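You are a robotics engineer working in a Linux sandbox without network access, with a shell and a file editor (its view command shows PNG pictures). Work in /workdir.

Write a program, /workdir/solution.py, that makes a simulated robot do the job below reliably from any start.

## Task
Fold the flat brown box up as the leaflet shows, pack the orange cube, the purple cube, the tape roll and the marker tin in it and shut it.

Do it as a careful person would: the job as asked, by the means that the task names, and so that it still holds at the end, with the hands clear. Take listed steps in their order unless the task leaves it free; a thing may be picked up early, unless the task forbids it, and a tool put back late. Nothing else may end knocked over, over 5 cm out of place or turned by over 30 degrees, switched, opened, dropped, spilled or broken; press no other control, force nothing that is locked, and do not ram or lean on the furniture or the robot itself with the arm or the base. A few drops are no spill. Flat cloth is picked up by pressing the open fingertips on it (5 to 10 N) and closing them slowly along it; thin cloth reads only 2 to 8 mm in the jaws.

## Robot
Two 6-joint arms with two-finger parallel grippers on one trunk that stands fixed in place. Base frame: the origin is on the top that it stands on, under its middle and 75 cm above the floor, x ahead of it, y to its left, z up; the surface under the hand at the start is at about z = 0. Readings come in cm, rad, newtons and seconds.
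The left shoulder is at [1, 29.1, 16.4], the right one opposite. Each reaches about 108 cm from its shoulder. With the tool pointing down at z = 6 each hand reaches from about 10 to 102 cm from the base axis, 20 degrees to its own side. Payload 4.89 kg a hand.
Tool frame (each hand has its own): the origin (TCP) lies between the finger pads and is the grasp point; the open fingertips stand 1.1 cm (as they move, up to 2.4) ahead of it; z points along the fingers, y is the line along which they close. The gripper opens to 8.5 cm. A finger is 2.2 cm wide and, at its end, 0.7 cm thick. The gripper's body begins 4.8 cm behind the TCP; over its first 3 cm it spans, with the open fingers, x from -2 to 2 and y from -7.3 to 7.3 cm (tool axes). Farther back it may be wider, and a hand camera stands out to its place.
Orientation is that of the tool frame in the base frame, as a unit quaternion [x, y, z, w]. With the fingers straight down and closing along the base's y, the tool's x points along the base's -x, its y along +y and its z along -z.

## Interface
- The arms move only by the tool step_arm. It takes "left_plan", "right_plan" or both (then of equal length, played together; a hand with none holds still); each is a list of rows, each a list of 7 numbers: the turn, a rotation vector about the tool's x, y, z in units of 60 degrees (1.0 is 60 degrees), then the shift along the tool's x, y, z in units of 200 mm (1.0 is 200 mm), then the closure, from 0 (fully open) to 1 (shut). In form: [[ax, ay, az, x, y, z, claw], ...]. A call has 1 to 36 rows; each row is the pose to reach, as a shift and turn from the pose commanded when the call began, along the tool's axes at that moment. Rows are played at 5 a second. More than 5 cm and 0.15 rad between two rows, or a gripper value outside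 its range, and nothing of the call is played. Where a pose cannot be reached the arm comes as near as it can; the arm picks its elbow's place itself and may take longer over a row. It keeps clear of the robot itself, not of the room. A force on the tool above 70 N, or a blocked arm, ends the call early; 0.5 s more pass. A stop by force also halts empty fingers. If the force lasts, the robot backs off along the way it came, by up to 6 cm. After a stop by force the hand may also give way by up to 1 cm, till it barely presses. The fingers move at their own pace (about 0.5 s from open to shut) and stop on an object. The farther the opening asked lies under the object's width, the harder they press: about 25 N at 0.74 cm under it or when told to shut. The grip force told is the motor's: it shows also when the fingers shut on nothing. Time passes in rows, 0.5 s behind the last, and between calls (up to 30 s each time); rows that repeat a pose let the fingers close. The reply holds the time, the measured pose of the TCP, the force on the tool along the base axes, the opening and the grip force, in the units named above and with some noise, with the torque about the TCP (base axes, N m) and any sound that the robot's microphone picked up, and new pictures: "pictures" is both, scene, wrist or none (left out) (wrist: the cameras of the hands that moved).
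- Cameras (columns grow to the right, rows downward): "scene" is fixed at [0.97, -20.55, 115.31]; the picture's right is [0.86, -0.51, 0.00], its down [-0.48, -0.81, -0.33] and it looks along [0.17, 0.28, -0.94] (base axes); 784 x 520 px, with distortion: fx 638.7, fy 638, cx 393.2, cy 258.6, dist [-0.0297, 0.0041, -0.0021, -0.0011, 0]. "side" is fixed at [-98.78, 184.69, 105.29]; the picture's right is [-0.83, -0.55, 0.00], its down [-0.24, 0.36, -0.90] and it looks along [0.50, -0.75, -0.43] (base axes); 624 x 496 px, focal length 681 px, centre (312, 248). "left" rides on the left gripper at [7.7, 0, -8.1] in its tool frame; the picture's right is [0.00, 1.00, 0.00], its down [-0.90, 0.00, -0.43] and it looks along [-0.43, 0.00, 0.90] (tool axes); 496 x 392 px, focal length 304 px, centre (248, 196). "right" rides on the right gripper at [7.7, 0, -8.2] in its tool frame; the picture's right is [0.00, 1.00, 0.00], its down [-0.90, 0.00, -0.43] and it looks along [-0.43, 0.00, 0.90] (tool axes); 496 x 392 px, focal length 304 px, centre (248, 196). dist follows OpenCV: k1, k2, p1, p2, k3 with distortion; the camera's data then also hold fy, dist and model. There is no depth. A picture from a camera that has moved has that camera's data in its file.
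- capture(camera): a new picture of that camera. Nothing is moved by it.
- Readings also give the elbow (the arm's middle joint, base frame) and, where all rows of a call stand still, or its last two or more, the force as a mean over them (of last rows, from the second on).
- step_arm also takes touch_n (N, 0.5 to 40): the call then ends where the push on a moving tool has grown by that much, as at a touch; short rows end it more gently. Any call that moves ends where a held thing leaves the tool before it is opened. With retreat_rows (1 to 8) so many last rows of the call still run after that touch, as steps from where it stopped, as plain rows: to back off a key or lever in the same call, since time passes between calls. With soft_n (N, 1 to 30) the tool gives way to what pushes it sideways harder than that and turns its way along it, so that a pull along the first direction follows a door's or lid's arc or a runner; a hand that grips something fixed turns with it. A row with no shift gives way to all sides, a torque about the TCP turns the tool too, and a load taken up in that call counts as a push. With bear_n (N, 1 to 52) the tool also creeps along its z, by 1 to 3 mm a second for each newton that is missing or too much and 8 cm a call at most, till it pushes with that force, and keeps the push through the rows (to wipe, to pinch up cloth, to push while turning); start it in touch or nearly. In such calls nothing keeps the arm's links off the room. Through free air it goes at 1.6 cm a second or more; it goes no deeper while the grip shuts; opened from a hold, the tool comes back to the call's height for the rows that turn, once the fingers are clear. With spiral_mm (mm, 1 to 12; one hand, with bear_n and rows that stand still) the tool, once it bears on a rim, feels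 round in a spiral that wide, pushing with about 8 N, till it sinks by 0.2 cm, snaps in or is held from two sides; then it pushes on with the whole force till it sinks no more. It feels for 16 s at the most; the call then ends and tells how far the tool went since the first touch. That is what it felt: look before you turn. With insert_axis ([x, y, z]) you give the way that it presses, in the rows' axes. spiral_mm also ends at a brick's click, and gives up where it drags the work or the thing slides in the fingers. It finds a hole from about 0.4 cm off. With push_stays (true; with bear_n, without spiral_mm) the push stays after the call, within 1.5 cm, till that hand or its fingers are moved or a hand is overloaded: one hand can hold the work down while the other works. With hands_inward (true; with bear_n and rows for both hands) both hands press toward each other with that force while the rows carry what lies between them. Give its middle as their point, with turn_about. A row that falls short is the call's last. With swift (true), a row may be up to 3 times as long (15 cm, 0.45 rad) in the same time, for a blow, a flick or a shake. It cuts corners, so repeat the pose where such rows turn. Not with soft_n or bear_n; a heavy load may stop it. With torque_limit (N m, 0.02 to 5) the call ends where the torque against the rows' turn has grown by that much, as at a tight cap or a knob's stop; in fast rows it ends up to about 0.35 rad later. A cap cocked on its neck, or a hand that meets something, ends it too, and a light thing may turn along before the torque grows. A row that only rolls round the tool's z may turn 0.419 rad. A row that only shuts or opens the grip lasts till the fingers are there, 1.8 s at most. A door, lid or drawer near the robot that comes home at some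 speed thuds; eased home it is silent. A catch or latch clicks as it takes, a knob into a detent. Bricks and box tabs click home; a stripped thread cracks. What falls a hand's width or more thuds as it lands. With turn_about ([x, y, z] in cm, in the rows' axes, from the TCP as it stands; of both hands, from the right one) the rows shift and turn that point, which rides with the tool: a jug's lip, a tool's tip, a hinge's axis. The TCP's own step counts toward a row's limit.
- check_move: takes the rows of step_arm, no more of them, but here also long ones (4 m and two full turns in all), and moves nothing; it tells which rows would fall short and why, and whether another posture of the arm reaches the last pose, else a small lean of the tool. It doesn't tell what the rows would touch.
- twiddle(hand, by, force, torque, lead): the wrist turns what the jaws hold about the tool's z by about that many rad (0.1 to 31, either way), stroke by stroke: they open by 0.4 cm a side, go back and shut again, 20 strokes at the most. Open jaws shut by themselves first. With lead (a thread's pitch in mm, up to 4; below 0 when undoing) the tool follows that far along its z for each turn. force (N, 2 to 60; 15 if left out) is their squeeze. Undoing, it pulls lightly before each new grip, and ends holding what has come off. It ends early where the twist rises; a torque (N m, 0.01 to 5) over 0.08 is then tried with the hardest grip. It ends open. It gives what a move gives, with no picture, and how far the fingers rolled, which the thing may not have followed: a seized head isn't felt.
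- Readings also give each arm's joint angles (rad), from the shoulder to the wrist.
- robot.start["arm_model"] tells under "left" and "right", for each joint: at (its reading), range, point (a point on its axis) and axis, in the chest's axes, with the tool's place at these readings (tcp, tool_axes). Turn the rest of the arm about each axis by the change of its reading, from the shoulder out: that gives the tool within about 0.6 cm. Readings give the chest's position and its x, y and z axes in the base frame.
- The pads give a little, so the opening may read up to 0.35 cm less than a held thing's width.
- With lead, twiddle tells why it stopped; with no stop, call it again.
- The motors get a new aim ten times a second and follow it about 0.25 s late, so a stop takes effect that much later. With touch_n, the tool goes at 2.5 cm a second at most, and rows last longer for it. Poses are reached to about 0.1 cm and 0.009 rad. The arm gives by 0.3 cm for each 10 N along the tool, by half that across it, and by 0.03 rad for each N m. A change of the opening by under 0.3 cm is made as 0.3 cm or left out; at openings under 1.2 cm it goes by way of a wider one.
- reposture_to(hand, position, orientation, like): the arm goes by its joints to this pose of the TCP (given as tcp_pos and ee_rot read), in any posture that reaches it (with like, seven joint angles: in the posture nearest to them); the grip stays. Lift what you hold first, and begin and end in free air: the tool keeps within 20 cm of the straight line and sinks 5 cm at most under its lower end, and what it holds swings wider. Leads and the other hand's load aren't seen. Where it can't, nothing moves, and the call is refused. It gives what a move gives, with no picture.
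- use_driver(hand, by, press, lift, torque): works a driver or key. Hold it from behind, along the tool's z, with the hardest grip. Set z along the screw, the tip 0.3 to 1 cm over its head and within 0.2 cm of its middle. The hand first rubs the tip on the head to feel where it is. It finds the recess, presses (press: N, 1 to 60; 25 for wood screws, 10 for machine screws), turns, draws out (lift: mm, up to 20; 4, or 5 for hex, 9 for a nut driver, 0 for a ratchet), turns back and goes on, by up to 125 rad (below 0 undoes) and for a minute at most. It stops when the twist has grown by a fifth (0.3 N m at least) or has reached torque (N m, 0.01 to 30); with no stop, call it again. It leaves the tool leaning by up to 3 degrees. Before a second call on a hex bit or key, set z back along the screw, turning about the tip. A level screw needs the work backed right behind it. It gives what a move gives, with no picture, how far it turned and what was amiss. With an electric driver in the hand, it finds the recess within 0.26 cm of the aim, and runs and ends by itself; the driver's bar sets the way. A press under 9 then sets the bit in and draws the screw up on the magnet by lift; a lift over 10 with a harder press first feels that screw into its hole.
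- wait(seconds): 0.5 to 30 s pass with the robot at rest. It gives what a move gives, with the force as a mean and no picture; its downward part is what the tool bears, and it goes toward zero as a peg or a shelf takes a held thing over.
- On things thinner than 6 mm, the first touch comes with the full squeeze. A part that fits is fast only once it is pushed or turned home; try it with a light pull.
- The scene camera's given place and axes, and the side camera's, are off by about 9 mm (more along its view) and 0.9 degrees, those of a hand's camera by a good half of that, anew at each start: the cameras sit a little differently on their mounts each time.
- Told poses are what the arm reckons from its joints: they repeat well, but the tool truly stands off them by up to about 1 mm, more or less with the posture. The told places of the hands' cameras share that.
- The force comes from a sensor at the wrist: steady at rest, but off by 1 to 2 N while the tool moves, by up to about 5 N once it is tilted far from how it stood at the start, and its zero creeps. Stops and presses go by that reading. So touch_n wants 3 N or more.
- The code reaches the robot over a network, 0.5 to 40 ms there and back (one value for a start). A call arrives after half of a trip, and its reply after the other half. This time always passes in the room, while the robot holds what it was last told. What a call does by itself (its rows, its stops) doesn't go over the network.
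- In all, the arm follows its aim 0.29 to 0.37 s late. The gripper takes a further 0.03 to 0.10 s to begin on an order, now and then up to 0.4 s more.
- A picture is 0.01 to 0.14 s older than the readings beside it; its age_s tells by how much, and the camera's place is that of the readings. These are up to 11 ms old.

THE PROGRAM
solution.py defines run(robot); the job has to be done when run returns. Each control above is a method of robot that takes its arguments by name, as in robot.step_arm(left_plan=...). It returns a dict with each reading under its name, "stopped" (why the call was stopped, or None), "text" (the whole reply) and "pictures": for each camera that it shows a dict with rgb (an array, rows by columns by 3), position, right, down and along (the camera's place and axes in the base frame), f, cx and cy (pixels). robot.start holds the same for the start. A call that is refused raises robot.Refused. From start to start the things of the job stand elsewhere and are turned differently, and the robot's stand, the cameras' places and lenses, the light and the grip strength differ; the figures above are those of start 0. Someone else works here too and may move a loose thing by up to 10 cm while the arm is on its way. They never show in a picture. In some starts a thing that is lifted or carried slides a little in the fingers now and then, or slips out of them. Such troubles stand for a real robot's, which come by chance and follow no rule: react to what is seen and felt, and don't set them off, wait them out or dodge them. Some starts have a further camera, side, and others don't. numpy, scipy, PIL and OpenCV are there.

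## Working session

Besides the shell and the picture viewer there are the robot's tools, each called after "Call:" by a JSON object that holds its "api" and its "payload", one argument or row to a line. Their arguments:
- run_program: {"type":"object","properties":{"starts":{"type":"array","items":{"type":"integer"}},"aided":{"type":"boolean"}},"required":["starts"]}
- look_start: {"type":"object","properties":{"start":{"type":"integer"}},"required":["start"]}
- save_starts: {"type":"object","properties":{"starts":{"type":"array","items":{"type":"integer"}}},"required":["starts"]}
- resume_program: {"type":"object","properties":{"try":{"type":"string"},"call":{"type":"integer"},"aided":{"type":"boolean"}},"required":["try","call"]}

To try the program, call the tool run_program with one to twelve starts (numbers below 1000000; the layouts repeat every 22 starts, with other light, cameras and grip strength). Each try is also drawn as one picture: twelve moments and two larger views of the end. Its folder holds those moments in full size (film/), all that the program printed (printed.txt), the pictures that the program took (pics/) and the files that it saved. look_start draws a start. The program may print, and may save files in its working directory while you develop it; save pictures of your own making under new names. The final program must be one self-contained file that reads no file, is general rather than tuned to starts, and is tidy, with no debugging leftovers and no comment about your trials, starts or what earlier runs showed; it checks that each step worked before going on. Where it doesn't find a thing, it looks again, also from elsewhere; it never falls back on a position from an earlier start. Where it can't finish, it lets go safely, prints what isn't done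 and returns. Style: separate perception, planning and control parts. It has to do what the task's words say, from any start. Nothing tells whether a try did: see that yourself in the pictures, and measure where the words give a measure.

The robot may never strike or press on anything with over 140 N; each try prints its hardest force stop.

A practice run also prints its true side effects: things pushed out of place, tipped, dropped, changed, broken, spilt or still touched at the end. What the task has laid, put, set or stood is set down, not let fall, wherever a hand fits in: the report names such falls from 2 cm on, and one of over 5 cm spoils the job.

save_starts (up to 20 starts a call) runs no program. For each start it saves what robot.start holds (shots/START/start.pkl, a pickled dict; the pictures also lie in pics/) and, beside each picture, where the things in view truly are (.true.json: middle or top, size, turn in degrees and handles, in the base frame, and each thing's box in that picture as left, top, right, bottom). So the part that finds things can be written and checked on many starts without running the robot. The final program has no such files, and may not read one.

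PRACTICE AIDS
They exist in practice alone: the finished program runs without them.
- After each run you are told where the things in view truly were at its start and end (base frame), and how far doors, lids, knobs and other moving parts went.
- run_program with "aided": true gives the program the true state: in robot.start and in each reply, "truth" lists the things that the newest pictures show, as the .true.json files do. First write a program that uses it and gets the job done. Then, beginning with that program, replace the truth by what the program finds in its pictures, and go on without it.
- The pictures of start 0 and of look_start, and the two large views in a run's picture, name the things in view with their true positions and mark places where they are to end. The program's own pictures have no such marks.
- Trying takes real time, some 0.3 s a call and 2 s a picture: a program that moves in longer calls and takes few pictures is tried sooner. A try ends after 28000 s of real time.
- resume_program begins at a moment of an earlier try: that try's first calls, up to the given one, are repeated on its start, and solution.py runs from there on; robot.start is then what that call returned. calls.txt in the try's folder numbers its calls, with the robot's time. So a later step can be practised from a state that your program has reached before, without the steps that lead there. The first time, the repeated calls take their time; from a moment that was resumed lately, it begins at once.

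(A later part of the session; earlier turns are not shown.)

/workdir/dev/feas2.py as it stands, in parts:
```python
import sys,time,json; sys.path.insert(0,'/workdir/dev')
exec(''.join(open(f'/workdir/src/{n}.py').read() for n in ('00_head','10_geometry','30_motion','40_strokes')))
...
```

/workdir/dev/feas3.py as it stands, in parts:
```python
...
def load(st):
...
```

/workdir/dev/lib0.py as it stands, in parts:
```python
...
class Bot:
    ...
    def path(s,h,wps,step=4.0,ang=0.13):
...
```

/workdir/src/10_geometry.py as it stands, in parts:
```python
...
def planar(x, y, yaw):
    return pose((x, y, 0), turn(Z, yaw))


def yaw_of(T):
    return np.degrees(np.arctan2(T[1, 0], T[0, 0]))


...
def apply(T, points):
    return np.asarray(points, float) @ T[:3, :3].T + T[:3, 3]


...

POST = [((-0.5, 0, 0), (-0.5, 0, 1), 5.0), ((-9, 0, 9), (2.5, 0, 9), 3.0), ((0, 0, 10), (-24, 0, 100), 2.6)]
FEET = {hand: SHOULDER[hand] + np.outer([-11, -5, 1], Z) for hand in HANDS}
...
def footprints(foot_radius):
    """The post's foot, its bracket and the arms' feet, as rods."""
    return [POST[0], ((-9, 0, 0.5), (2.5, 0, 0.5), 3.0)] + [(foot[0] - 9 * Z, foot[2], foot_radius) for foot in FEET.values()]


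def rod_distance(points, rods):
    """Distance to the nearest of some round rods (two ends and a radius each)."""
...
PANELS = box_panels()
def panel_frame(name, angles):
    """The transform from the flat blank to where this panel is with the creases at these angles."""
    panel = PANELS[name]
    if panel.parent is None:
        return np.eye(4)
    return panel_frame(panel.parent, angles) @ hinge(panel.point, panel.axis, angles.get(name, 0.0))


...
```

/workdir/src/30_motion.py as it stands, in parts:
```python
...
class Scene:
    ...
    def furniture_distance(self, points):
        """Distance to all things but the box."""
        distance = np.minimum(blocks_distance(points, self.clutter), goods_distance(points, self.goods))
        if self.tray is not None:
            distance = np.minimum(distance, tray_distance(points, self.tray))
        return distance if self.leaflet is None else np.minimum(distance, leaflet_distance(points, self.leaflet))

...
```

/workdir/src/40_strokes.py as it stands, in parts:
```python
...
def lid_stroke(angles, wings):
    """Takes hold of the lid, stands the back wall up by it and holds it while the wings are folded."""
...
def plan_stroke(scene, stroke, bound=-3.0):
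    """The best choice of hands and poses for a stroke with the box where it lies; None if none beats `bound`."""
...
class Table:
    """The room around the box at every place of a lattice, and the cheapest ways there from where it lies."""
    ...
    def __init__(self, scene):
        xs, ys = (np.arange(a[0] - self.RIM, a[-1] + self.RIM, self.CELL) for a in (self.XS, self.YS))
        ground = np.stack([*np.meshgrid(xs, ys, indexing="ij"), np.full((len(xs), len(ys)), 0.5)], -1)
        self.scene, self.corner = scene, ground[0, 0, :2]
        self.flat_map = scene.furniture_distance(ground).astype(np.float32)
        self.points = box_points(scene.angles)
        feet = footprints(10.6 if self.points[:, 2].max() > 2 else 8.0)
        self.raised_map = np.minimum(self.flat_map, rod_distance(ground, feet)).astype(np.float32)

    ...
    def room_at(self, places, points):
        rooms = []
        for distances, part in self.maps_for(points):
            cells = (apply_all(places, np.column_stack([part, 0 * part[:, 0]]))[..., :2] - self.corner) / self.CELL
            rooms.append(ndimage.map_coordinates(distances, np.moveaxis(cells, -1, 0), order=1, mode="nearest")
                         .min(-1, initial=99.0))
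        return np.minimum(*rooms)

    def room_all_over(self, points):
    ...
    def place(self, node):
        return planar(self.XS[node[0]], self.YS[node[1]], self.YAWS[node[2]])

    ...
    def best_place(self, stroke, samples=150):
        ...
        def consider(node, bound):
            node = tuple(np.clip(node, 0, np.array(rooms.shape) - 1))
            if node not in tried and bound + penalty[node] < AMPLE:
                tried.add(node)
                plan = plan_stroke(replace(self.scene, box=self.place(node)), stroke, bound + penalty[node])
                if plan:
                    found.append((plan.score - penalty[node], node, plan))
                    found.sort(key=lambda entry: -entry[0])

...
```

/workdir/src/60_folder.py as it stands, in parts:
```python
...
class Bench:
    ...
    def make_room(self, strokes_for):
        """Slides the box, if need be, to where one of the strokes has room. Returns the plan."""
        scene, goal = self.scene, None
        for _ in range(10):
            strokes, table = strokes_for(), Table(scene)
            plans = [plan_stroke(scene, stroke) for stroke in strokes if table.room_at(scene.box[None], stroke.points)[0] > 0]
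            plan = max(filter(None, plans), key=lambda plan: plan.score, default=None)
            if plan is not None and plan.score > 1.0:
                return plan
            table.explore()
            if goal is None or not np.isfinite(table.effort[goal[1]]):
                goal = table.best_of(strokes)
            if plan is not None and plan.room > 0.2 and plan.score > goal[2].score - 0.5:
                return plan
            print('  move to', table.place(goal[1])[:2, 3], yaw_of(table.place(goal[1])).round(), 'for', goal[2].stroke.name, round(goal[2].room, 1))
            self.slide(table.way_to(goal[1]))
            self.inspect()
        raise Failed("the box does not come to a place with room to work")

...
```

```bash
cd /workdir && cat dev/y_lib.py dev/z1.py dev/mk.sh dev/feas3.py dev/m.py dev/rd.py
```

```text
import pickle,time
np.set_printoptions(precision=2,suppress=True,linewidth=200)
NAMES={'front wall':'front','wall top':'rim','inner wall':'inner','back wall':'back','lid flap':'flap','right lid wing':'right wing','left lid wing':'left wing'}
def short(n): return n.replace('right ','R').replace('left ','L').replace('front ear','FE').replace('back ear','BE')
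def absorb(sc,r,seen=None):
    for t in r.get('truth',[]):
        n=t['name']
        if n=='flat brown box':
            sc.box=planar(*t['centre'][:2],t['yaw'])
            if seen is not None: seen['BOX']=(*t['centre'],t['yaw'],t['tilt'])
        elif n.startswith('flat brown') and 'now' in t:
            n=NAMES.get(n[15:],n[15:]); sc.angles[n]=t['now']
            if seen is not None: seen[short(n)]=t['now']
        elif n=='flat box leaflet': sc.leaflet=planar(*t['centre'][:2],t['yaw']+90)@pose([-LEAFLET_DEPTH/2,0,0])
        elif n in GOODS:
            T=planar(*t['centre'][:2],t['yaw']); T[2,3]=t['centre'][2]-GOODS[n].height/2
            if n in sc.goods and n!='': T=T@pose(R=turn(Z,GOODS[n].period*round((yaw_of(sc.goods[n])-t['yaw'])/GOODS[n].period)))
            loc=np.linalg.inv(sc.box)@T if sc.box is not None else T+99
            if T[2,3]>1.5: continue
            if np.abs(loc[:2,3]).max()<9: sc.packed[n]=loc; sc.goods.pop(n,None)
            else: sc.goods[n]=T; sc.packed.pop(n,None)
            if seen is not None and n in sc.packed: seen[n]=tuple(loc[:3,3].round(1).tolist())
        elif n=='goods tray': sc.tray=planar(*t['centre'][:2],t['yaw'])
class Truth:
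    def __init__(s,robot,arms): s.r=robot; s.a=arms; s.last={}; s.log=[]
    def grab(s,sc,tag,cams,keep=True):
        seen={}
        for c in cams:
            r=s.r.capture(camera=c); before=dict(sc.angles); absorb(sc,r,seen); p=dict(r['pictures'][c])
            if keep: p['rgb']=cv2.imencode('.png',p['rgb'])[1]; s.log.append(dict(tag=tag,hand=c,pic=p,truth=r.get('truth'),box=sc.box,angles=dict(sc.angles),before=before,leaflet=sc.leaflet,tray=sc.tray,goods=dict(sc.goods),packed=dict(sc.packed),reply={k:v for k,v in s.a.reply.items() if k not in('pictures','text','truth','arm_model')},claw=dict(s.a.claw)))
        ch={k:v for k,v in seen.items() if (v!=s.last.get(k) if type(v)==tuple else abs(v-s.last.get(k,0))>2.5)}; s.last.update(ch)
        return ' '.join(f'{k}={v}' for k,v in sorted(ch.items()))
    def save(s): pickle.dump(s.log,open('log.pkl','wb'))
    def check(s,sc,tag='',h=None):
        box=sc.box; t=s.grab(replace(sc,angles=dict(sc.angles),goods={},packed={}),tag,HANDS)
        print('  ',tag,apply(np.linalg.inv(box),s.a.tip(h)).round(1),'F',(box[:3,:3].T@s.a.force(h)).round(1),'w',s.a.width(h),t)
    def find_box(s,sc,hands,panels=()): t=s.grab(sc,'look '+' '.join(panels),hands); t and print('   look',t)
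    def confirm_box(s,sc,hands):
        old=sc.box; t=s.grab(sc,'confirm',hands); t and print('   confirm',t); return gap(old,sc.box)[0]<1
    def confirm_good(s,sc,hand,name):
        old=sc.goods[name]; s.grab(sc,'good '+name,[hand]); return gap(old,sc.goods[name])[0]<1.5
def lab(robot,angles={},leaflet=None,box=None,tray=None,B=None):
    a=Arms(robot); sc=Scene(); sc.angles.update(angles)
    if leaflet: sc.leaflet=planar(*leaflet[:2],leaflet[2]+90)@pose([-LEAFLET_DEPTH/2,0,0])
    if box: sc.box=planar(*box)
    if tray: sc.tray=planar(*tray)
    absorb(sc,robot.start); E=Truth(robot,a); E.last={short(k):v for k,v in angles.items()}
    if B is None: B=sc.box[1,3]<0
    dx=5*(not B); dy=45*(not B)
    sc.clutter=((planar(48.1+dx,10.1+dy,0),np.array([4.5,4.5,8])),(planar(28.3+dx,43.3+dy,-4),np.array([12,9,3.])),(planar(43.6+dx,-83.6+dy,142),np.array([4.5,7,9.])),(planar(77+dx,-39.8+dy,0),np.array([15,19,9.])))
    return Folder(a,sc,E),a,sc,E
def job(F):
    sc=F.scene; A=sc.angles
    def until(todo,make,do,claw=1.0):
        for k in range(7):
            if not todo(): return
            do(F.take_up(lambda:make(A,todo()),claw)); F.eyes.save()
        raise Failed('gave up')
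    def side(p): F.fold_flap(p,6); A[p.stroke.name]=84; F.inspect(p.stroke.name)
    until(lambda:[n for n in ('right side','left side') if A[n]<70],lambda a,t:[flap_stroke(n,a) for n in t],side)
    def ear(p): F.fold_ear(p); A[p.stroke.name]=84; F.inspect(p.stroke.name)
    until(lambda:[n for n in PANELS if 'ear' in n and A[n]<70],lambda a,t:[ear_stroke(n,a) for n in t],ear)
    def inner(p): F.fold_flap(p,.5); F.pull_up_front(p); A.update(front=47,inner=23); F.inspect('inner')
    until(lambda:A['front']<30,lambda a,t:[flap_stroke('inner',a)],inner)
    def roll(p): F.roll_inner(p); F.inspect('inner')
    until(lambda:A['rim']<80,lambda a,t:[roll_stroke(a)],roll)
    def flap(p): F.fold_flap(p,3); A['flap']=62; F.inspect('flap')
    until(lambda:A['flap']<40,lambda a,t:[flap_stroke('flap',a)],flap)
    def swing(p): F.swing_lid(p); A['lid']=48; F.inspect('flap')
    until(lambda:A['lid']+A['back']<30,lambda a,t:[swing_stroke(a)],swing,claw_for(2.8))
    wings=lambda:[n for n in ('right wing','left wing') if A[n]<70]
    def lid(p):
        t=wings(); F.raise_back(p)
        for n,k in zip(t,p.helps[1:]): F.fold_wing(p.hand,k,n)
        F.let_go_of_lid(p); F.inspect('lid')
    until(wings,lambda a,t:[lid_stroke(a,t)],lid,claw_for(2.8))
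    P=Packer(F.arms,sc,F.eyes)
    for k in range(9):
        if not sc.goods: break
        try:
            p=P.make_room(lambda:[pack_stroke(sc,min(sc.goods,key=lambda n:GOODS[n].height))]); print('pack',p.stroke.name,p.hand,round(p.room,1),round(p.score,1),p.work[1][:3,3],p.work[1][:3,2],round(F.arms.reply['time_s']))
            P.take(p); P.put(p)
        except Failed as e: print('FAILED',e); F.arms.carrying[p.hand]=False; F.arms.withdraw(p.hand,8*Z)
        P.inspect(); F.eyes.save()
    def shut(p): F.shut(p); A.update(back=90,lid=90); F.inspect()
    until(lambda:A['lid']<80,lambda a,t:[shut_stroke(a)],shut)
def run(robot):
    F,a,sc,E=lab(robot); t0=time.time()
    try:
        for h in HANDS: a.shift(h,(44-a.pose(h)[2,3])*Z)
        for h,s in (('left',1),('right',-1)):
            for x,y,f,l,t in ((30,25,0,0,0),(38,30,180,10,180),(28,48,90,0,0),(26,62,90,0,0),(24,22,270,0,0)):
                if a.travel(sc,h,pose((x,y*s,42),upright(f*s,l,t)),0.0): E.grab(sc,'survey',[h])
                else: print('no survey',h,x,y)
        F.inspect(); job(F)
    except Failed as e: print('FAILED',e)
    finally: E.save(); print('real',time.time()-t0)
#!/bin/bash
cd /workdir; cat src/00_head.py src/10_geometry.py src/30_motion.py src/40_strokes.py src/50_control.py src/60_folder.py dev/y_lib.py dev/$1.py > solution.py; python3 -m py_compile solution.py
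import sys; sys.path.insert(0,'/workdir')
from solution import *
import json,glob
def load(st):
    sc=Scene()
    for f in sorted(glob.glob(f'shots/{st}/pics/*.true.json')):
        t=json.load(open(f)); absorb(sc,{'truth':t if isinstance(t,list) else t['things']})
    if sc.tray is None: sc.tray=planar(7.5,-20,16)
    B=sc.box[1,3]<0; dx=5*(sc.box[1,3]>0 and st not in (8,15)); dy=45*(not B)
    sc.clutter=((planar(48.1+dx,10.1+dy,0),np.array([4.5,4.5,8])),(planar(28.3+dx,43.3+dy,-4),np.array([12,9,3.])),(planar(43.6+dx,-83.6+dy,142),np.array([4.5,7,9.])),(planar(77+dx,-39.8+dy,0),np.array([15,19,9.])))
    sc.angles=dict.fromkeys(PANELS,0.0)
    return sc
class FakeArms:
    reply={'time_s':0}
class Dry(Bench):
    moves=0
    def slide(s,way):
        hand,keys,count,claw=plan_slide(s.scene,way)
        if hand is None: raise Failed('no slide')
        s.scene.box=way[count-1]; s.moves+=1; s.out.append(f'>{"" if count==len(way) else "part"}({s.scene.box[0,3]:.0f},{s.scene.box[1,3]:.0f},{yaw_of(s.scene.box):.0f})')
    def inspect(s,*a): pass
import io,contextlib
def dry(st):
    sc=load(st); A=sc.angles; D=Dry(FakeArms,sc,None); D.out=[]; t0=time.time()
    def go(f):
        with contextlib.redirect_stdout(io.StringIO()): p=D.make_room(f)
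        D.out.append(f'{short(p.stroke.name)[:6]}:{p.hand[0]}{p.room:.1f}'+('!!' if p.room<.8 else '')); return p
    try:
        while (t:=[n for n in ('right side','left side') if A[n]<70]): A[go(lambda:[flap_stroke(n,A) for n in t]).stroke.name]=84
        while (t:=[n for n in PANELS if 'ear' in n and A[n]<70]): A[go(lambda:[ear_stroke(n,A) for n in t]).stroke.name]=84
        go(lambda:[flap_stroke('inner',A)]); A.update(front=47,inner=23)
        go(lambda:[roll_stroke(A)]); A.update(front=90,inner=90,rim=90)
        go(lambda:[flap_stroke('flap',A)]); A['flap']=62
        go(lambda:[swing_stroke(A)]); A['lid']=42
        go(lambda:[lid_stroke(A,['right wing','left wing'])]); A.update({'back':42,'lid':18,'flap':104,'right wing':87,'left wing':87}); sc.box=sc.box@planar(0,-3,0)
        while sc.goods:
            n=min(sc.goods,key=lambda n:GOODS[n].height); p=go(lambda:[pack_stroke(sc,n)]); del sc.goods[n]; sc.packed[n]=pose([*apply(p.work[1],[0,0,1.5])[:2],CARD])
        go(lambda:[shut_stroke(A)])
    except Failed as e: D.out.append('FAILED '+str(e))
    print(st,D.moves,f'{time.time()-t0:.0f}s',' '.join(D.out),flush=True)
if __name__=='__main__':
    for st in map(int,sys.argv[1:]): dry(st)
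import sys,cv2,numpy as np
# usage: m.py out cols scale files...
out,cols,sc=sys.argv[1],int(sys.argv[2]),float(sys.argv[3]); fs=sys.argv[4:]
ims=[cv2.imread(f) for f in fs]
h,w=int(ims[0].shape[0]*sc),int(ims[0].shape[1]*sc)
M=np.zeros(((len(ims)+cols-1)//cols*h,cols*w,3),np.uint8)
for i,(f,im) in enumerate(zip(fs,ims)):
    im=cv2.resize(im,(w,h),interpolation=cv2.INTER_CUBIC if sc>1 else cv2.INTER_AREA)
    im=np.clip(im.astype(float)*min(2.0,235/np.percentile(im,99)),0,255).astype(np.uint8)
    cv2.putText(im,f.split('/')[-1][:-4],(4,14),0,0.5,(0,255,255),1)
    M[i//cols*h:(i//cols+1)*h,i%cols*w:(i%cols+1)*w]=im
cv2.imwrite('/workdir/view/'+out+'.png',M)
import pickle,sys,numpy as np
L=pickle.load(open(sys.argv[1],'rb'))
print(L[0]['reply'].keys(), L[0]['pic'].keys())
for i,e in enumerate(L):
    print(i,e['tag'],e['hand'],{k:v for k,v in e['angles'].items() if abs(v)>0.4}, e['box'][:2,3])
```

```bash
cd /workdir && python3 - <<'E'
import re
p='src/10_geometry.py'; s=open(p).read()
s=s.replace("POST = [((-0.5, 0, 0), (-0.5, 0, 1), 5.0)","POST = [((-0.5, 0, 0), (-0.5, 0, 1), 5.4)")
open(p,'w').write(s)
p='src/40_strokes.py'; s=open(p).read()
s=s.replace("footprints(10.6 if","footprints(10.2 if")
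s=s.replace("""                if plan:
                    found.append""","""                if plan and plan.score - penalty[node] > found[-1][0]:
                    found.append""")
open(p,'w').write(s)
p='src/60_folder.py'; s=open(p).read()
s=s.replace("stroke.points)[0] > 0]","stroke.points)[0] > -0.3]")
open(p,'w').write(s)
E
dev/mk.sh z1; export OMP_NUM_THREADS=1; (python3 dev/feas3.py 15 1 10 13 > /tmp/f1.txt 2>&1 & python3 dev/feas3.py 4 12 14 0 > /tmp/f2.txt 2>&1; wait); cat /tmp/f1.txt /tmp/f2.txt
```

```text
15 0 0s Rside:r2.0 FAILED there is no place with room for the left side
1 9 60s >(15,17,-5) Rside:r3.0 >(16,18,25) Lside:l2.7 RFE:r3.0 >(23,11,15) RBE:l2.8 >(23,15,15) LFE:r2.9 >(13,13,50) LBE:l3.0 inner:r3.0 roll:l3.0 >(39,-10,45) flap:l2.9 swing:l3.0 >(25,2,40) lid:l1.5 >(25,3,25) tape r:l1.0 marker:l3.0 orange:l1.0 purple:r2.9 >(37,-24,-50) shut:l3.0
10 15 101s Rside:r2.6 >(21,17,15) Lside:l2.7 LFE:r3.0 >(14,12,45) RFE:r3.0 LBE:l2.6 >(23,17,0) RBE:l2.9 inner:r3.0 roll:r2.1 >(25,24,-10) flap:l2.9 >(12,16,80) swing:l3.0 >(13,13,70) >(13,13,70) >(13,13,70) >(13,13,70) >(13,13,70) >(13,13,70) >(13,13,70) >(13,13,70) >(13,13,70) >(13,13,70) FAILED the box does not come to a place with room to work
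13 15 103s Rside:r3.0 >(17,18,25) Lside:l2.7 RFE:r3.0 LFE:r2.0 >(23,12,10) RBE:l3.0 >(12,13,50) LBE:l3.0 inner:r3.0 roll:l3.0 >(19,20,-5) flap:l1.0 >(12,16,80) swing:l3.0 >(13,13,70) >(13,13,70) >(13,13,70) >(13,13,70) >(13,13,70) >(13,13,70) >(13,13,70) >(13,13,70) >(13,13,70) >(13,13,70) FAILED the box does not come to a place with room to work
4 3 25s Rside:r2.2 >(16,18,25) Lside:l2.7 RFE:r2.6 >(22,15,10) LFE:r2.8 RBE:l2.7 >(11,15,55) LBE:l3.0 inner:r3.0 roll:r2.9 FAILED there is no place with room for the flap
12 15 98s Rside:r2.8 >(21,17,15) Lside:l2.7 LFE:r3.0 RFE:r2.5 >(24,15,5) RBE:l3.0 >(15,11,45) LBE:l3.0 inner:r2.2 roll:r2.9 >(26,17,-10) flap:l3.0 >(13,14,75) swing:l3.0 >(13,13,70) >(13,13,70) >(13,13,70) >(13,13,70) >(13,13,70) >(13,13,70) >(13,13,70) >(13,13,70) >(13,13,70) >(13,13,70) FAILED the box does not come to a place with room to work
14 14 101s Lside:l3.0 Rside:r1.7 RFE:r3.0 LFE:r1.9 >(24,9,15) RBE:l3.0 >(22,7,25) LBE:l3.0 inner:r3.0 roll:r3.0 >(31,-7,50) flap:l2.8 >(12,16,80) swing:l3.0 >(13,13,70) >(13,13,70) >(13,13,70) >(13,13,70) >(13,13,70) >(13,13,70) >(13,13,70) >(13,13,70) >(13,13,70) >(13,13,70) FAILED the box does not come to a place with room to work
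0 15 108s Rside:r2.4 >(18,18,25) Lside:l2.7 RFE:r3.0 LFE:r2.7 >(19,13,-5) RBE:l3.0 >(12,12,45) LBE:l3.0 inner:r3.0 roll:r2.9 >(18,14,-15) flap:l2.8 >(12,16,80) swing:l3.0 >(13,13,70) >(13,13,70) >(13,13,70) >(13,13,70) >(13,13,70) >(13,13,70) >(13,13,70) >(13,13,70) >(13,13,70) >(13,13,70) FAILED the box does not come to a place with room to work
```

```bash
cd /workdir && cat > dev/p1.py <<'E'
import sys; sys.path.insert(0,'/workdir/dev')
from feas3 import *
def draw(sc,name,places=(),pts=None,extra=None):
    S=6; im=np.full((190*S,120*S,3),255,np.uint8)
    P=lambda p:(int((p[0]+25)*S),int((100-p[1])*S))
    xs,ys=np.meshgrid(np.arange(120*S)/S-25,100-np.arange(190*S)/S); g=np.stack([xs,ys,0*xs+.5],-1)[::2,::2]
    f=cv2.resize(((sc.furniture_distance(g)<0.05)).astype(np.uint8),None,fx=2,fy=2,interpolation=0)>0; im[f]=(120,120,120)
    f=cv2.resize(((rod_distance(g,footprints(10.2))<0)).astype(np.uint8),None,fx=2,fy=2,interpolation=0)>0; im[f]=(200,120,120)
    for k,T in enumerate([sc.box,*places]):
        for n,p in PANELS.items():
            q=apply(T@panel_frame(n,sc.angles),np.column_stack([p.outline,0*p.outline[:,0]]))
            cv2.polylines(im,[np.array([P(a) for a in q])],True,[(0,90,200),(0,160,0),(200,0,200),(0,0,0)][k%4],1,cv2.LINE_AA)
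    if pts is not None:
        for a in pts: cv2.circle(im,P(a),1,(0,0,255) if a[2]>.6 else (0,200,255),-1)
    if extra: extra(im,P,S)
    cv2.imwrite(f'/workdir/view/{name}.png',im[20*S:160*S])
if __name__=='__main__':
    sc=load(10); A=sc.angles
    for n in PANELS:
        if 'side' in n or 'ear' in n: A[n]=84
    A.update(front=90,inner=90,rim=90,flap=62,lid=42); sc.box=planar(13,13,70)
    s=lid_stroke(A,['right wing','left wing']); T=Table(sc)
    print(T.room_at(sc.box[None],s.points)); p=plan_stroke(sc,s); print(p and (p.room,p.score))
    draw(sc,'a',[planar(25,2,40)],apply(sc.box,s.points))
    R=T.room_all_over(s.points); print((R>0.3).sum(),(R>1).sum())
    rng=np.random.default_rng(0); N=np.argwhere(R>0.5); t0=time.time(); out=[]
    for n in N[rng.permutation(len(N))[:400]]:
        p=plan_stroke(replace(sc,box=T.place(n)),s)
        if p: out.append((round(p.room,1),round(p.score,1),round(float(R[tuple(n)]),1),T.XS[n[0]],T.YS[n[1]],T.YAWS[n[2]],p.hand))
    print(time.time()-t0,len(out)); print(*[tuple(map(lambda v:v if type(v)==str else float(v),o)) for o in sorted(out,reverse=True)[:14]],sep='\n')
E
OMP_NUM_THREADS=1 python3 dev/p1.py
```

```text
[0.76]
(np.float64(0.03653757281883507), np.float64(-0.8384624271811649))
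171 54
46.005558013916016 58
(0.6, -0.6, 0.6, 6.0, 17.0, -100.0, 'right')
(0.6, -0.9, 0.6, 22.0, 4.0, 40.0, 'left')
(0.3, -0.6, 0.9, 7.0, 18.0, -100.0, 'right')
(0.3, -0.6, 0.7, 7.0, 17.0, -100.0, 'right')
(0.1, -0.7, 1.5, 6.0, 18.0, -100.0, 'right')
(0.1, -1.2, 1.1, 6.0, 18.0, -95.0, 'right')
(0.1, -1.2, 0.9, 12.0, 15.0, 75.0, 'left')
(0.1, -1.2, 0.9, 6.0, 19.0, -95.0, 'right')
(0.1, -1.2, 0.8, 7.0, 18.0, -95.0, 'right')
(0.1, -1.2, 0.6, 12.0, 14.0, 75.0, 'left')
(0.1, -1.2, 0.6, 7.0, 19.0, -95.0, 'right')
(0.1, -1.2, 0.6, 6.0, 19.0, -100.0, 'right')
(0.0, -0.8, 0.5, 13.0, 13.0, 70.0, 'left')
(-0.0, -1.3, 0.6, 13.0, 15.0, 75.0, 'left')
```

View /workdir/view/a.png

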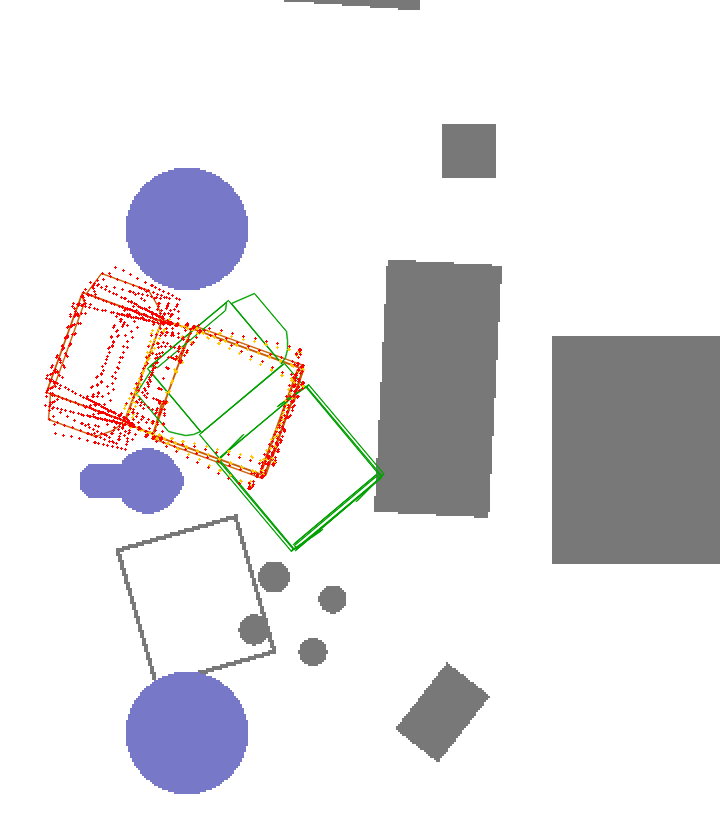

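```bash
cd /workdir && cat dev/z2.py; python3 - <<'E'
import json,glob
for st in range(20):
    names={}
    for f in sorted(glob.glob(f'shots/{st}/pics/*.true.json')):
        t=json.load(open(f)); t=t if isinstance(t,list) else t['things']
        for x in t:
            if 'tray' in x['name'] or x['name'] in('orange cube','purple cube','tape roll','marker tin'): names[x['name']]=(x['centre'][:2],x['yaw'])
    print(st,names)
E
```

```text
def run(robot):
    up={n:83 for n in PANELS if 'ear' in n or 'side' in n}
    F,a,sc,E=lab(robot,dict(up,front=90,rim=90,inner=90),(44.9,27,-84),(12.2,14,55),(20,-20,3),B=False); a.claw={'left':1.0,'right':1.0}
    grip=np.linalg.inv(sc.box)@a.pose('left')
    def at(c,corner,d,r,yaw):
        p=np.array(c)+r*heading(d)-turn(Z,yaw)@np.array([*corner,0]); return planar(p[0],p[1],yaw)
    def probe(c,corner,d,yaw,r0,r1):
        try:
            b=at(c,corner,d,r0,yaw); a.follow('left',[b@grip],step=1.5,settle=3); f0=a.force('left'); t0=a.reply['left_wrist_torque'][2]
            for r in np.arange(r0,r1,-.4):
                b=at(c,corner,d,r,yaw); a.follow('left',[b@grip],step=1.5,settle=2); f=a.force('left')-f0; t=a.reply['left_wrist_torque'][2]-t0
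                if np.linalg.norm(f[:2])>3.5 or abs(t)>.25: break
            print(c[:2],corner,'dir',d,'r',round(r,1),'F',f,round(t,2),'pan',a.joints('left')[0],'box',b[:2,3],yaw,E.grab(sc,'',['left','scene'],False))
            a.follow('left',[at(c,corner,d,r0,yaw)@grip],step=1.5)
        except Failed as e: print(d,e)
    B=(6,42,0)
    for d,yaw in ((-115,55),(-100,55),(-85,55),(-70,55),(-55,60)): probe(B,(9.55,9.7),d,yaw,12.2,6.5)
    a.follow('left',[planar(16,18,40)@grip],step=1.5)
    for d,yaw in ((-85,0),(-70,10),(-55,20),(-45,30)): probe(B,(-9.55,9.7),d,yaw,12.2,6.5)
    a.follow('left',[planar(16,18,40)@grip],step=1.5)
    for d,yaw in ((60,20),(35,0),(85,45)): probe((-.5,0,0),(-9.55,-9.9),d,yaw,9,3)
0 {'orange cube': ([32.2, -18.1], -85.0), 'purple cube': ([32.0, -27.5], -97.0), 'tape roll': ([21.8, -17.8], -92.0), 'marker tin': ([21.5, -27.2], -92.0), 'goods tray': ([26.6, -22.6], -92.0)}
1 {'orange cube': ([14.8, -15.2], 10.0), 'purple cube': ([24.1, -14.8], -2.0), 'tape roll': ([15.2, -25.7], 3.0), 'marker tin': ([24.6, -25.2], 3.0)}
2 {'orange cube': ([26.4, -25.9], -161.0), 'purple cube': ([17.2, -27.8], -173.0), 'tape roll': ([24.3, -15.6], -168.0), 'marker tin': ([15.1, -17.5], -168.0)}
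3 {'orange cube': ([9.4, -75.4], -179.0), 'purple cube': ([0.1, -74.4], 169.0), 'tape roll': ([10.6, -65.0], 174.0), 'marker tin': ([1.2, -63.9], 174.0), 'goods tray': ([5.4, -69.4], 174.0)}
4 {'orange cube': ([22.8, -24.4], 152.0), 'purple cube': ([15.1, -19.0], 140.0), 'tape roll': ([28.8, -15.8], 145.0), 'marker tin': ([21.1, -10.4], 145.0)}
5 {'orange cube': ([17.5, -17.6], 7.0), 'purple cube': ([26.9, -17.6], -5.0), 'tape roll': ([17.4, -28.1], 0.0), 'marker tin': ([26.8, -28.1], 0.0)}
6 {'orange cube': ([20.5, -7.6], -13.0), 'purple cube': ([29.3, -10.9], -25.0), 'tape roll': ([16.9, -17.5], -20.0), 'marker tin': ([25.7, -20.7], -20.0)}
7 {'orange cube': ([5.0, -70.9], 72.0), 'purple cube': ([9.0, -62.4], 60.0), 'tape roll': ([14.4, -75.4], 65.0), 'marker tin': ([18.5, -66.9], 65.0), 'goods tray': ([11.9, -69.0], 65.0)}
8 {'orange cube': ([1.5, -16.3], 23.0), 'purple cube': ([10.6, -13.7], 11.0), 'marker tin': ([13.5, -23.8], 16.0)}
9 {'orange cube': ([-0.6, -24.9], 85.0), 'purple cube': ([1.3, -15.7], 73.0), 'tape roll': ([9.7, -27.0], 78.0), 'marker tin': ([11.6, -17.8], 78.0)}
10 {'orange cube': ([30.3, -19.7], -104.0), 'purple cube': ([27.0, -28.5], -116.0), 'tape roll': ([20.5, -16.0], -111.0), 'marker tin': ([17.2, -24.8], -111.0)}
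11 {'orange cube': ([13.2, -61.8], -40.0), 'purple cube': ([19.5, -68.7], -52.0), 'tape roll': ([5.4, -68.9], -47.0), 'marker tin': ([11.8, -75.8], -47.0)}
12 {'orange cube': ([19.5, -12.9], 20.0), 'purple cube': ([28.7, -10.7], 8.0), 'tape roll': ([22.0, -23.1], 13.0), 'marker tin': ([31.1, -20.9], 13.0)}
13 {'orange cube': ([13.1, -25.5], 102.0), 'purple cube': ([12.3, -16.1], 90.0), 'tape roll': ([23.6, -24.6], 95.0), 'marker tin': ([22.8, -15.2], 95.0)}
14 {'orange cube': ([25.2, -19.3], -87.0), 'purple cube': ([24.5, -28.7], -99.0), 'tape roll': ([14.8, -18.5], -94.0), 'marker tin': ([14.1, -27.9], -94.0)}
15 {'orange cube': ([17.8, -19.5], 16.0), 'purple cube': ([27.1, -18.0], 4.0), 'tape roll': ([19.4, -29.9], 9.0), 'marker tin': ([28.7, -28.4], 9.0)}
16 {'orange cube': ([6.4, -26.3], 95.0), 'purple cube': ([6.8, -16.9], 83.0), 'tape roll': ([16.9, -26.7], 88.0), 'marker tin': ([17.3, -17.3], 88.0)}
17 {'orange cube': ([10.8, -65.5], 38.0), 'purple cube': ([18.8, -60.6], 26.0), 'tape roll': ([16.2, -74.5], 31.0), 'marker tin': ([24.2, -69.6], 31.0), 'goods tray': ([17.6, -67.8], 31.0)}
18 {'orange cube': ([19.8, -25.9], 129.0), 'purple cube': ([14.9, -17.9], 117.0), 'tape roll': ([28.7, -20.3], 122.0), 'marker tin': ([23.8, -12.4], 122.0)}
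19 {'orange cube': ([15.0, -26.0], 110.0), 'purple cube': ([12.9, -16.8], 98.0), 'tape roll': ([25.2, -23.7], 103.0), 'marker tin': ([23.2, -14.5], 103.0)}
```

```bash
cd /workdir && python3 - <<'E'
p='dev/feas3.py'; s=open(p).read()
s=s.replace("    if sc.tray is None: sc.tray=planar(7.5,-20,16)\n","""    if st==8: sc.goods['tape roll']=planar(4.4,-26.4,16); sc.goods['tape roll'][2,3]=.4
    if sc.tray is None: sc.tray=planar(*np.mean([T[:2,3] for T in sc.goods.values()],0),yaw_of(sc.goods['tape roll']))
""")
open(p,'w').write(s)
E
export OMP_NUM_THREADS=1; (python3 dev/feas3.py 15 1 10 13 > /tmp/f1.txt 2>&1 & python3 dev/feas3.py 4 12 14 0 > /tmp/f2.txt 2>&1; wait); cat /tmp/f1.txt /tmp/f2.txt
```

```text
15 2 59s Rside:r2.0 >(9,20,80) Lside:r1.6 LFE:r3.0 LBE:l2.0 >(7,15,50) RFE:r2.9 FAILED there is no place with room for the right back ear
1 16 107s >(15,16,0) Rside:r3.0 >(18,16,15) Lside:l2.7 RFE:r3.0 >(22,14,5) RBE:l2.1 LFE:r1.6 >(11,15,55) LBE:l3.0 inner:r3.0 roll:r2.9 >(7,14,-30) flap:l0.4!! >(12,16,80) swing:l3.0 >(13,13,70) >(13,13,70) >(13,13,70) >(13,13,70) >(13,13,70) >(13,13,70) >(13,13,70) >(13,13,70) >(13,13,70) >(13,13,70) FAILED the box does not come to a place with room to work
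10 15 96s Rside:r2.6 >(17,19,30) Lside:l2.7 RFE:r3.0 LFE:r3.0 >(24,16,5) RBE:l3.0 >(13,13,50) LBE:l3.0 inner:r3.0 roll:l3.0 >(25,24,-10) flap:l2.9 >(11,15,75) swing:l3.0 >(13,13,70) >(13,13,70) >(13,13,70) >(13,13,70) >(13,13,70) >(13,13,70) >(13,13,70) >(13,13,70) >(13,13,70) >(13,13,70) FAILED the box does not come to a place with room to work
13 15 107s Rside:r3.0 >(16,18,25) Lside:l2.7 RFE:r3.0 >(24,14,10) LFE:r3.0 RBE:l2.6 >(11,15,55) LBE:l3.0 inner:r3.0 roll:r2.9 >(23,23,-5) flap:l1.4 >(12,16,80) swing:l3.0 >(13,13,70) >(13,13,70) >(13,13,70) >(13,13,70) >(13,13,70) >(13,13,70) >(13,13,70) >(13,13,70) >(13,13,70) >(13,13,70) FAILED the box does not come to a place with room to work
4 5 83s Rside:r2.2 >(15,19,25) Lside:l2.6 RFE:r2.5 >(18,21,25) LFE:r3.0 >(11,14,-15) RBE:l2.8 >(11,17,65) LBE:l3.0 inner:r3.0 >(16,15,85) roll:l3.0 FAILED there is no place with room for the flap
12 15 96s Rside:r2.8 >(17,19,30) Lside:l2.7 RFE:r3.0 LFE:r3.0 >(27,19,10) RBE:l3.0 >(13,16,60) LBE:l2.7 inner:r3.0 roll:l2.4 >(24,16,-15) flap:l3.0 >(12,16,80) swing:l3.0 >(13,13,70) >(13,13,70) >(13,13,70) >(13,13,70) >(13,13,70) >(13,13,70) >(13,13,70) >(13,13,70) >(13,13,70) >(13,13,70) FAILED the box does not come to a place with room to work
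14 14 99s Lside:l3.0 Rside:r1.7 RFE:r3.0 LFE:r1.9 >(25,11,15) RBE:l3.0 >(14,11,45) LBE:l3.0 inner:r3.0 roll:r2.9 >(22,23,-15) flap:l2.3 >(12,16,80) swing:l3.0 >(13,13,70) >(13,13,70) >(13,13,70) >(13,13,70) >(13,13,70) >(13,13,70) >(13,13,70) >(13,13,70) >(13,13,70) >(13,13,70) FAILED the box does not come to a place with room to work
0 15 106s Rside:r2.4 >(18,18,25) Lside:l2.7 RFE:r3.0 LFE:r2.7 >(19,13,-5) RBE:l3.0 >(12,12,45) LBE:l3.0 inner:r3.0 roll:r2.9 >(18,14,-15) flap:l2.8 >(12,16,80) swing:l3.0 >(13,13,70) >(13,13,70) >(13,13,70) >(13,13,70) >(13,13,70) >(13,13,70) >(13,13,70) >(13,13,70) >(13,13,70) >(13,13,70) FAILED the box does not come to a place with room to work
```

```bash
cd /workdir && cat > dev/p2.py <<'E'
import sys; sys.path.insert(0,'/workdir/dev')
from p1 import *
sc=load(int(sys.argv[1])); A=sc.angles
for n in PANELS:
    if 'side' in n or 'ear' in n: A[n]=84
A.update(front=90,inner=90,rim=90,flap=62,lid=42); sc.box=planar(13,13,70)
s=lid_stroke(A,['right wing','left wing']); T=Table(sc)
R=T.room_all_over(s.points); print((R>0.3).sum(),(R>1).sum())
rng=np.random.default_rng(0); N=np.argwhere(R>0.3); t0=time.time(); out=[]
for n in N[rng.permutation(len(N))[:150]]:
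    p=plan_stroke(replace(sc,box=T.place(n)),s)
    if p: out.append((round(p.room,1),round(p.score,1),round(float(R[tuple(n)]),1),T.XS[n[0]],T.YS[n[1]],T.YAWS[n[2]],p.hand))
print(time.time()-t0,len(out)); print(*[tuple(map(lambda v:v if type(v)==str else float(v),o)) for o in sorted(out,reverse=True)[:8]],sep='\n')
for yaw in range(-100,101,20):
    k=list(T.YAWS).index(yaw); n=np.argwhere(R[:,:,k]>0.3)
    print(yaw,len(n),len(n) and (T.XS[n[:,0]].min(),T.XS[n[:,0]].max(),T.YS[n[:,1]].min(),T.YS[n[:,1]].max()))
draw(sc,'a',[planar(25,14,0)],apply(sc.box,s.points))
E
OMP_NUM_THREADS=1 python3 dev/p2.py 10
```

```text
188 55
62.13034391403198 67
(0.6, -0.6, 0.6, 6.0, 17.0, -100.0, 'right')
(0.3, -0.6, 0.9, 7.0, 18.0, -100.0, 'right')
(0.3, -0.6, 0.7, 7.0, 17.0, -100.0, 'right')
(0.2, -0.6, 0.3, 14.0, 11.0, 65.0, 'left')
(0.1, -0.7, 1.5, 6.0, 18.0, -100.0, 'right')
(0.1, -1.2, 1.1, 6.0, 18.0, -95.0, 'right')
(0.1, -1.2, 0.9, 12.0, 15.0, 75.0, 'left')
(0.1, -1.2, 0.9, 6.0, 19.0, -95.0, 'right')
-100 5 (np.float64(6.0), np.float64(7.0), np.float64(17.0), np.float64(19.0))
-80 2 (np.float64(6.0), np.float64(7.0), np.float64(20.0), np.float64(20.0))
-60 0 0
-40 0 0
-20 4 (np.float64(25.0), np.float64(26.0), np.float64(30.0), np.float64(31.0))
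0 8 (np.float64(19.0), np.float64(24.0), np.float64(3.0), np.float64(5.0))
20 1 (np.float64(22.0), np.float64(22.0), np.float64(5.0), np.float64(5.0))
40 0 0
60 0 0
80 28 (np.float64(6.0), np.float64(12.0), np.float64(15.0), np.float64(20.0))
100 0 0
```

View /workdir/view/a.png

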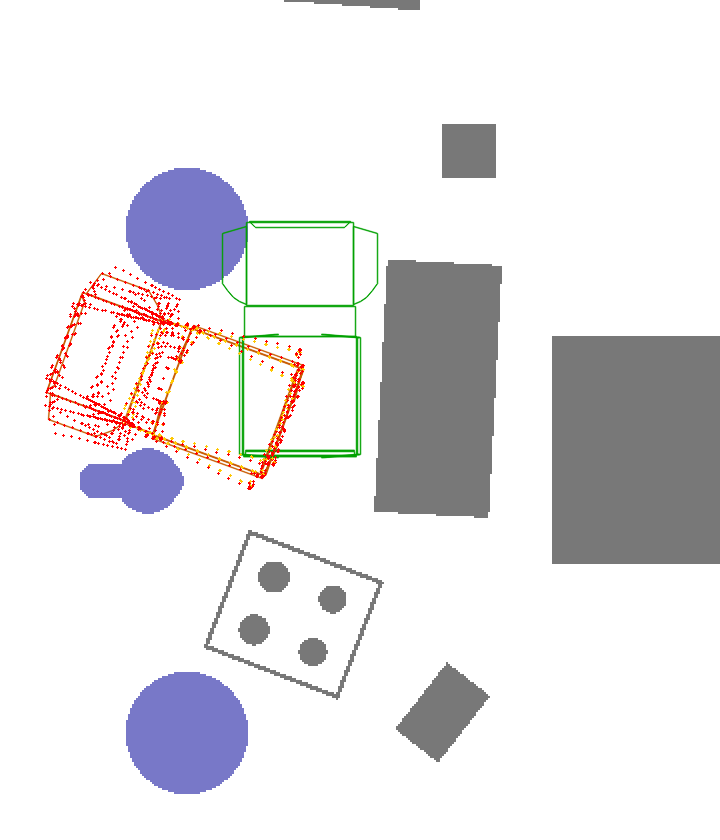

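```bash
cd /workdir && ls runs/074_start1 runs/074_start1/film | head -40; cat runs/074_start1/printed.txt | cut -c1-170; python3 - <<'E'
import cv2,glob,numpy as np
a=cv2.imread('shots/1/pics/000_side.png') if glob.glob('shots/1/pics/000_side.png') else None
print([f for f in glob.glob('shots/*/pics/000_side.png')])
E
```

```text
runs/074_start1:
calls.txt
film
film.png
pics
printed.txt
solution.py

runs/074_start1/film:
00_563s.png
01_577s.png
02_590s.png
03_621s.png
04_635s.png
05_654s.png
06_669s.png
07_683s.png
08_696s.png
09_734s.png
10_741s.png
11_742s.png
(6, 42) (9.55, 9.7) dir -115 r 9.8 F [-0.7 -3.6  0.1] 0.23 pan 1.002 box [ 4.33 19.73] 55 BOX=(4.3, 19.6, 0.2, 55.0, 0) Lside=89.3 Rside=89.3
(6, 42) (9.55, 9.7) dir -100 r 9.4 F [ 0.2 -3.5 -0.6] 0.26 pan 0.939 box [ 6.84 19.36] 55 BOX=(6.8, 19.1, 0.2, 56.0, 0)
(6, 42) (9.55, 9.7) dir -85 r 8.2 F [ 1.6 -4.8  0. ] 0.0 pan 0.85 box [ 9.18 20.44] 55 BOX=(9.4, 20.2, 0.2, 55.0, 0) RBE=94.6
(6, 42) (9.55, 9.7) dir -70 r 9.0 F [ 0.3 -4.5 -0.2] 0.27 pan 0.799 box [11.55 20.16] 55 BOX=(11.4, 19.9, 0.2, 56.0, 0) RBE=82.3
(6, 42) (9.55, 9.7) dir -55 r 9.4 F [ 2.9 -6.5  0.5] 0.16 pan 0.663 box [15.02 21.18] 60 BOX=(15.2, 20.8, 0.2, 60.0, 0) inner=92.7
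(6, 42) (-9.55, 9.7) dir -85 r 8.2 F [ 1.9 -4.7 -0.7] -0.17 pan 0.846 box [16.26 24.13] 0 BOX=(16.5, 23.9, 0.2, 0.0, 0) LBE=112.0
(6, 42) (-9.55, 9.7) dir -70 r 9.0 F [ 4.6 -7.9  0.1] -0.02 pan 0.67 box [20.17 25.65] 10 BOX=(20.4, 25.2, 0.2, 10.0, 0) rim=86.9
(6, 42) (-9.55, 9.7) dir -55 r 9.4 F [ 6.6 -7.9 -1.1] 0.03 pan 0.475 box [23.68 28.45] 20 BOX=(24.0, 28.1, 0.2, 20.0, 0) LBE=96.2
(6, 42) (-9.55, 9.7) dir -45 r 9.4 F [ 4.6 -3.5  0.4] -0.01 pan 0.298 box [25.77 31.73] 30 BOX=(26.1, 31.5, 0.2, 30.0, 0) LBE=83.2
(-0.5, 0) (-9.55, -9.9) dir 60 r 5.0 F [1.7 7.2 1.8] -0.34 pan 1.15 box [ 7.59 16.9 ] 20 BOX=(7.8, 17.1, 0.2, 19.0, 0)
(-0.5, 0) (-9.55, -9.9) dir 35 r 5.0 F [ 6.7 10.6  1.1] -0.54 pan 1.138 box [13.15 12.77] 0 BOX=(13.6, 12.8, 0.2, -2.0, 0)
(-0.5, 0) (-9.55, -9.9) dir 85 r 8.6 F [ 2.2 10.7 -0.6] 0.11 pan 1.173 box [ 0.   22.32] 45 BOX=(4.5, 21.5, 0.4, 20.0, 1) RBE=151.8
['shots/3/pics/000_side.png', 'shots/8/pics/000_side.png', 'shots/5/pics/000_side.png', 'shots/17/pics/000_side.png', 'shots/9/pics/000_side.png', 'shots/2/pics/000_side.png', 'shots/11/pics/000_side.png', 'shots/13/pics/000_side.png', 'shots/6/pics/000_side.png', 'shots/14/pics/000_side.png', 'shots/19/pics/000_side.png', 'shots/7/pics/000_side.png', 'shots/0/pics/000_side.png', 'shots/10/pics/000_side.png', 'shots/18/pics/000_side.png', 'shots/15/pics/000_side.png', 'shots/12/pics/000_side.png', 'shots/16/pics/000_side.png', 'shots/4/pics/000_side.png', 'shots/1/pics/000_side.png']
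```

```bash
cd /workdir && python3 - <<'E'
import pickle,cv2,numpy as np
L=pickle.load(open('runs/071_start1/log.pkl','rb'))
ims=[]
for i,e in enumerate(L):
    p=e['pic']; d=np.array([6,42,3])-np.array(p['position']); z=d@p['along']
    if z>10:
        u,v=p['f']*(d@p['right'])/z+p['cx'],p['f']*(d@p['down'])/z+p['cy']
        if 90<u<400 and 60<v<300: ims.append((z,i,cv2.imdecode(p['rgb'],1)[...,::-1].copy(),p))
ims.sort(key=lambda t:t[0]); print([(round(z),i) for z,i,_,_ in ims])
out=[]
for z,i,im,p in ims[:1]+ims[2:3]+ims[5:6]+ims[-1:]:
    im=cv2.resize(im,None,fx=1.5,fy=1.5)
    for h,r,c in ((0,10,(0,0,255)),(0,7.5,(0,255,0)),(5,7.5,(0,255,255))):
        for a in np.radians(np.arange(0,360,10)):
            d=np.array([6+r*np.cos(a),42+r*np.sin(a),h])-p['position']; zz=d@p['along']
            cv2.circle(im,(int(1.5*(p['f']*(d@p['right'])/zz+p['cx'])),int(1.5*(p['f']*(d@p['down'])/zz+p['cy']))),1,c,-1)
    out.append(im)
cv2.imwrite('view/a.png',np.vstack([np.hstack(out[:2]),np.hstack(out[2:4])]))
E
```

```text
[(33, 37), (41, 20), (41, 15), (41, 22), (45, 27), (45, 32), (46, 39), (48, 58), (48, 2), (50, 10), (54, 4), (54, 3), (56, 0)]
```

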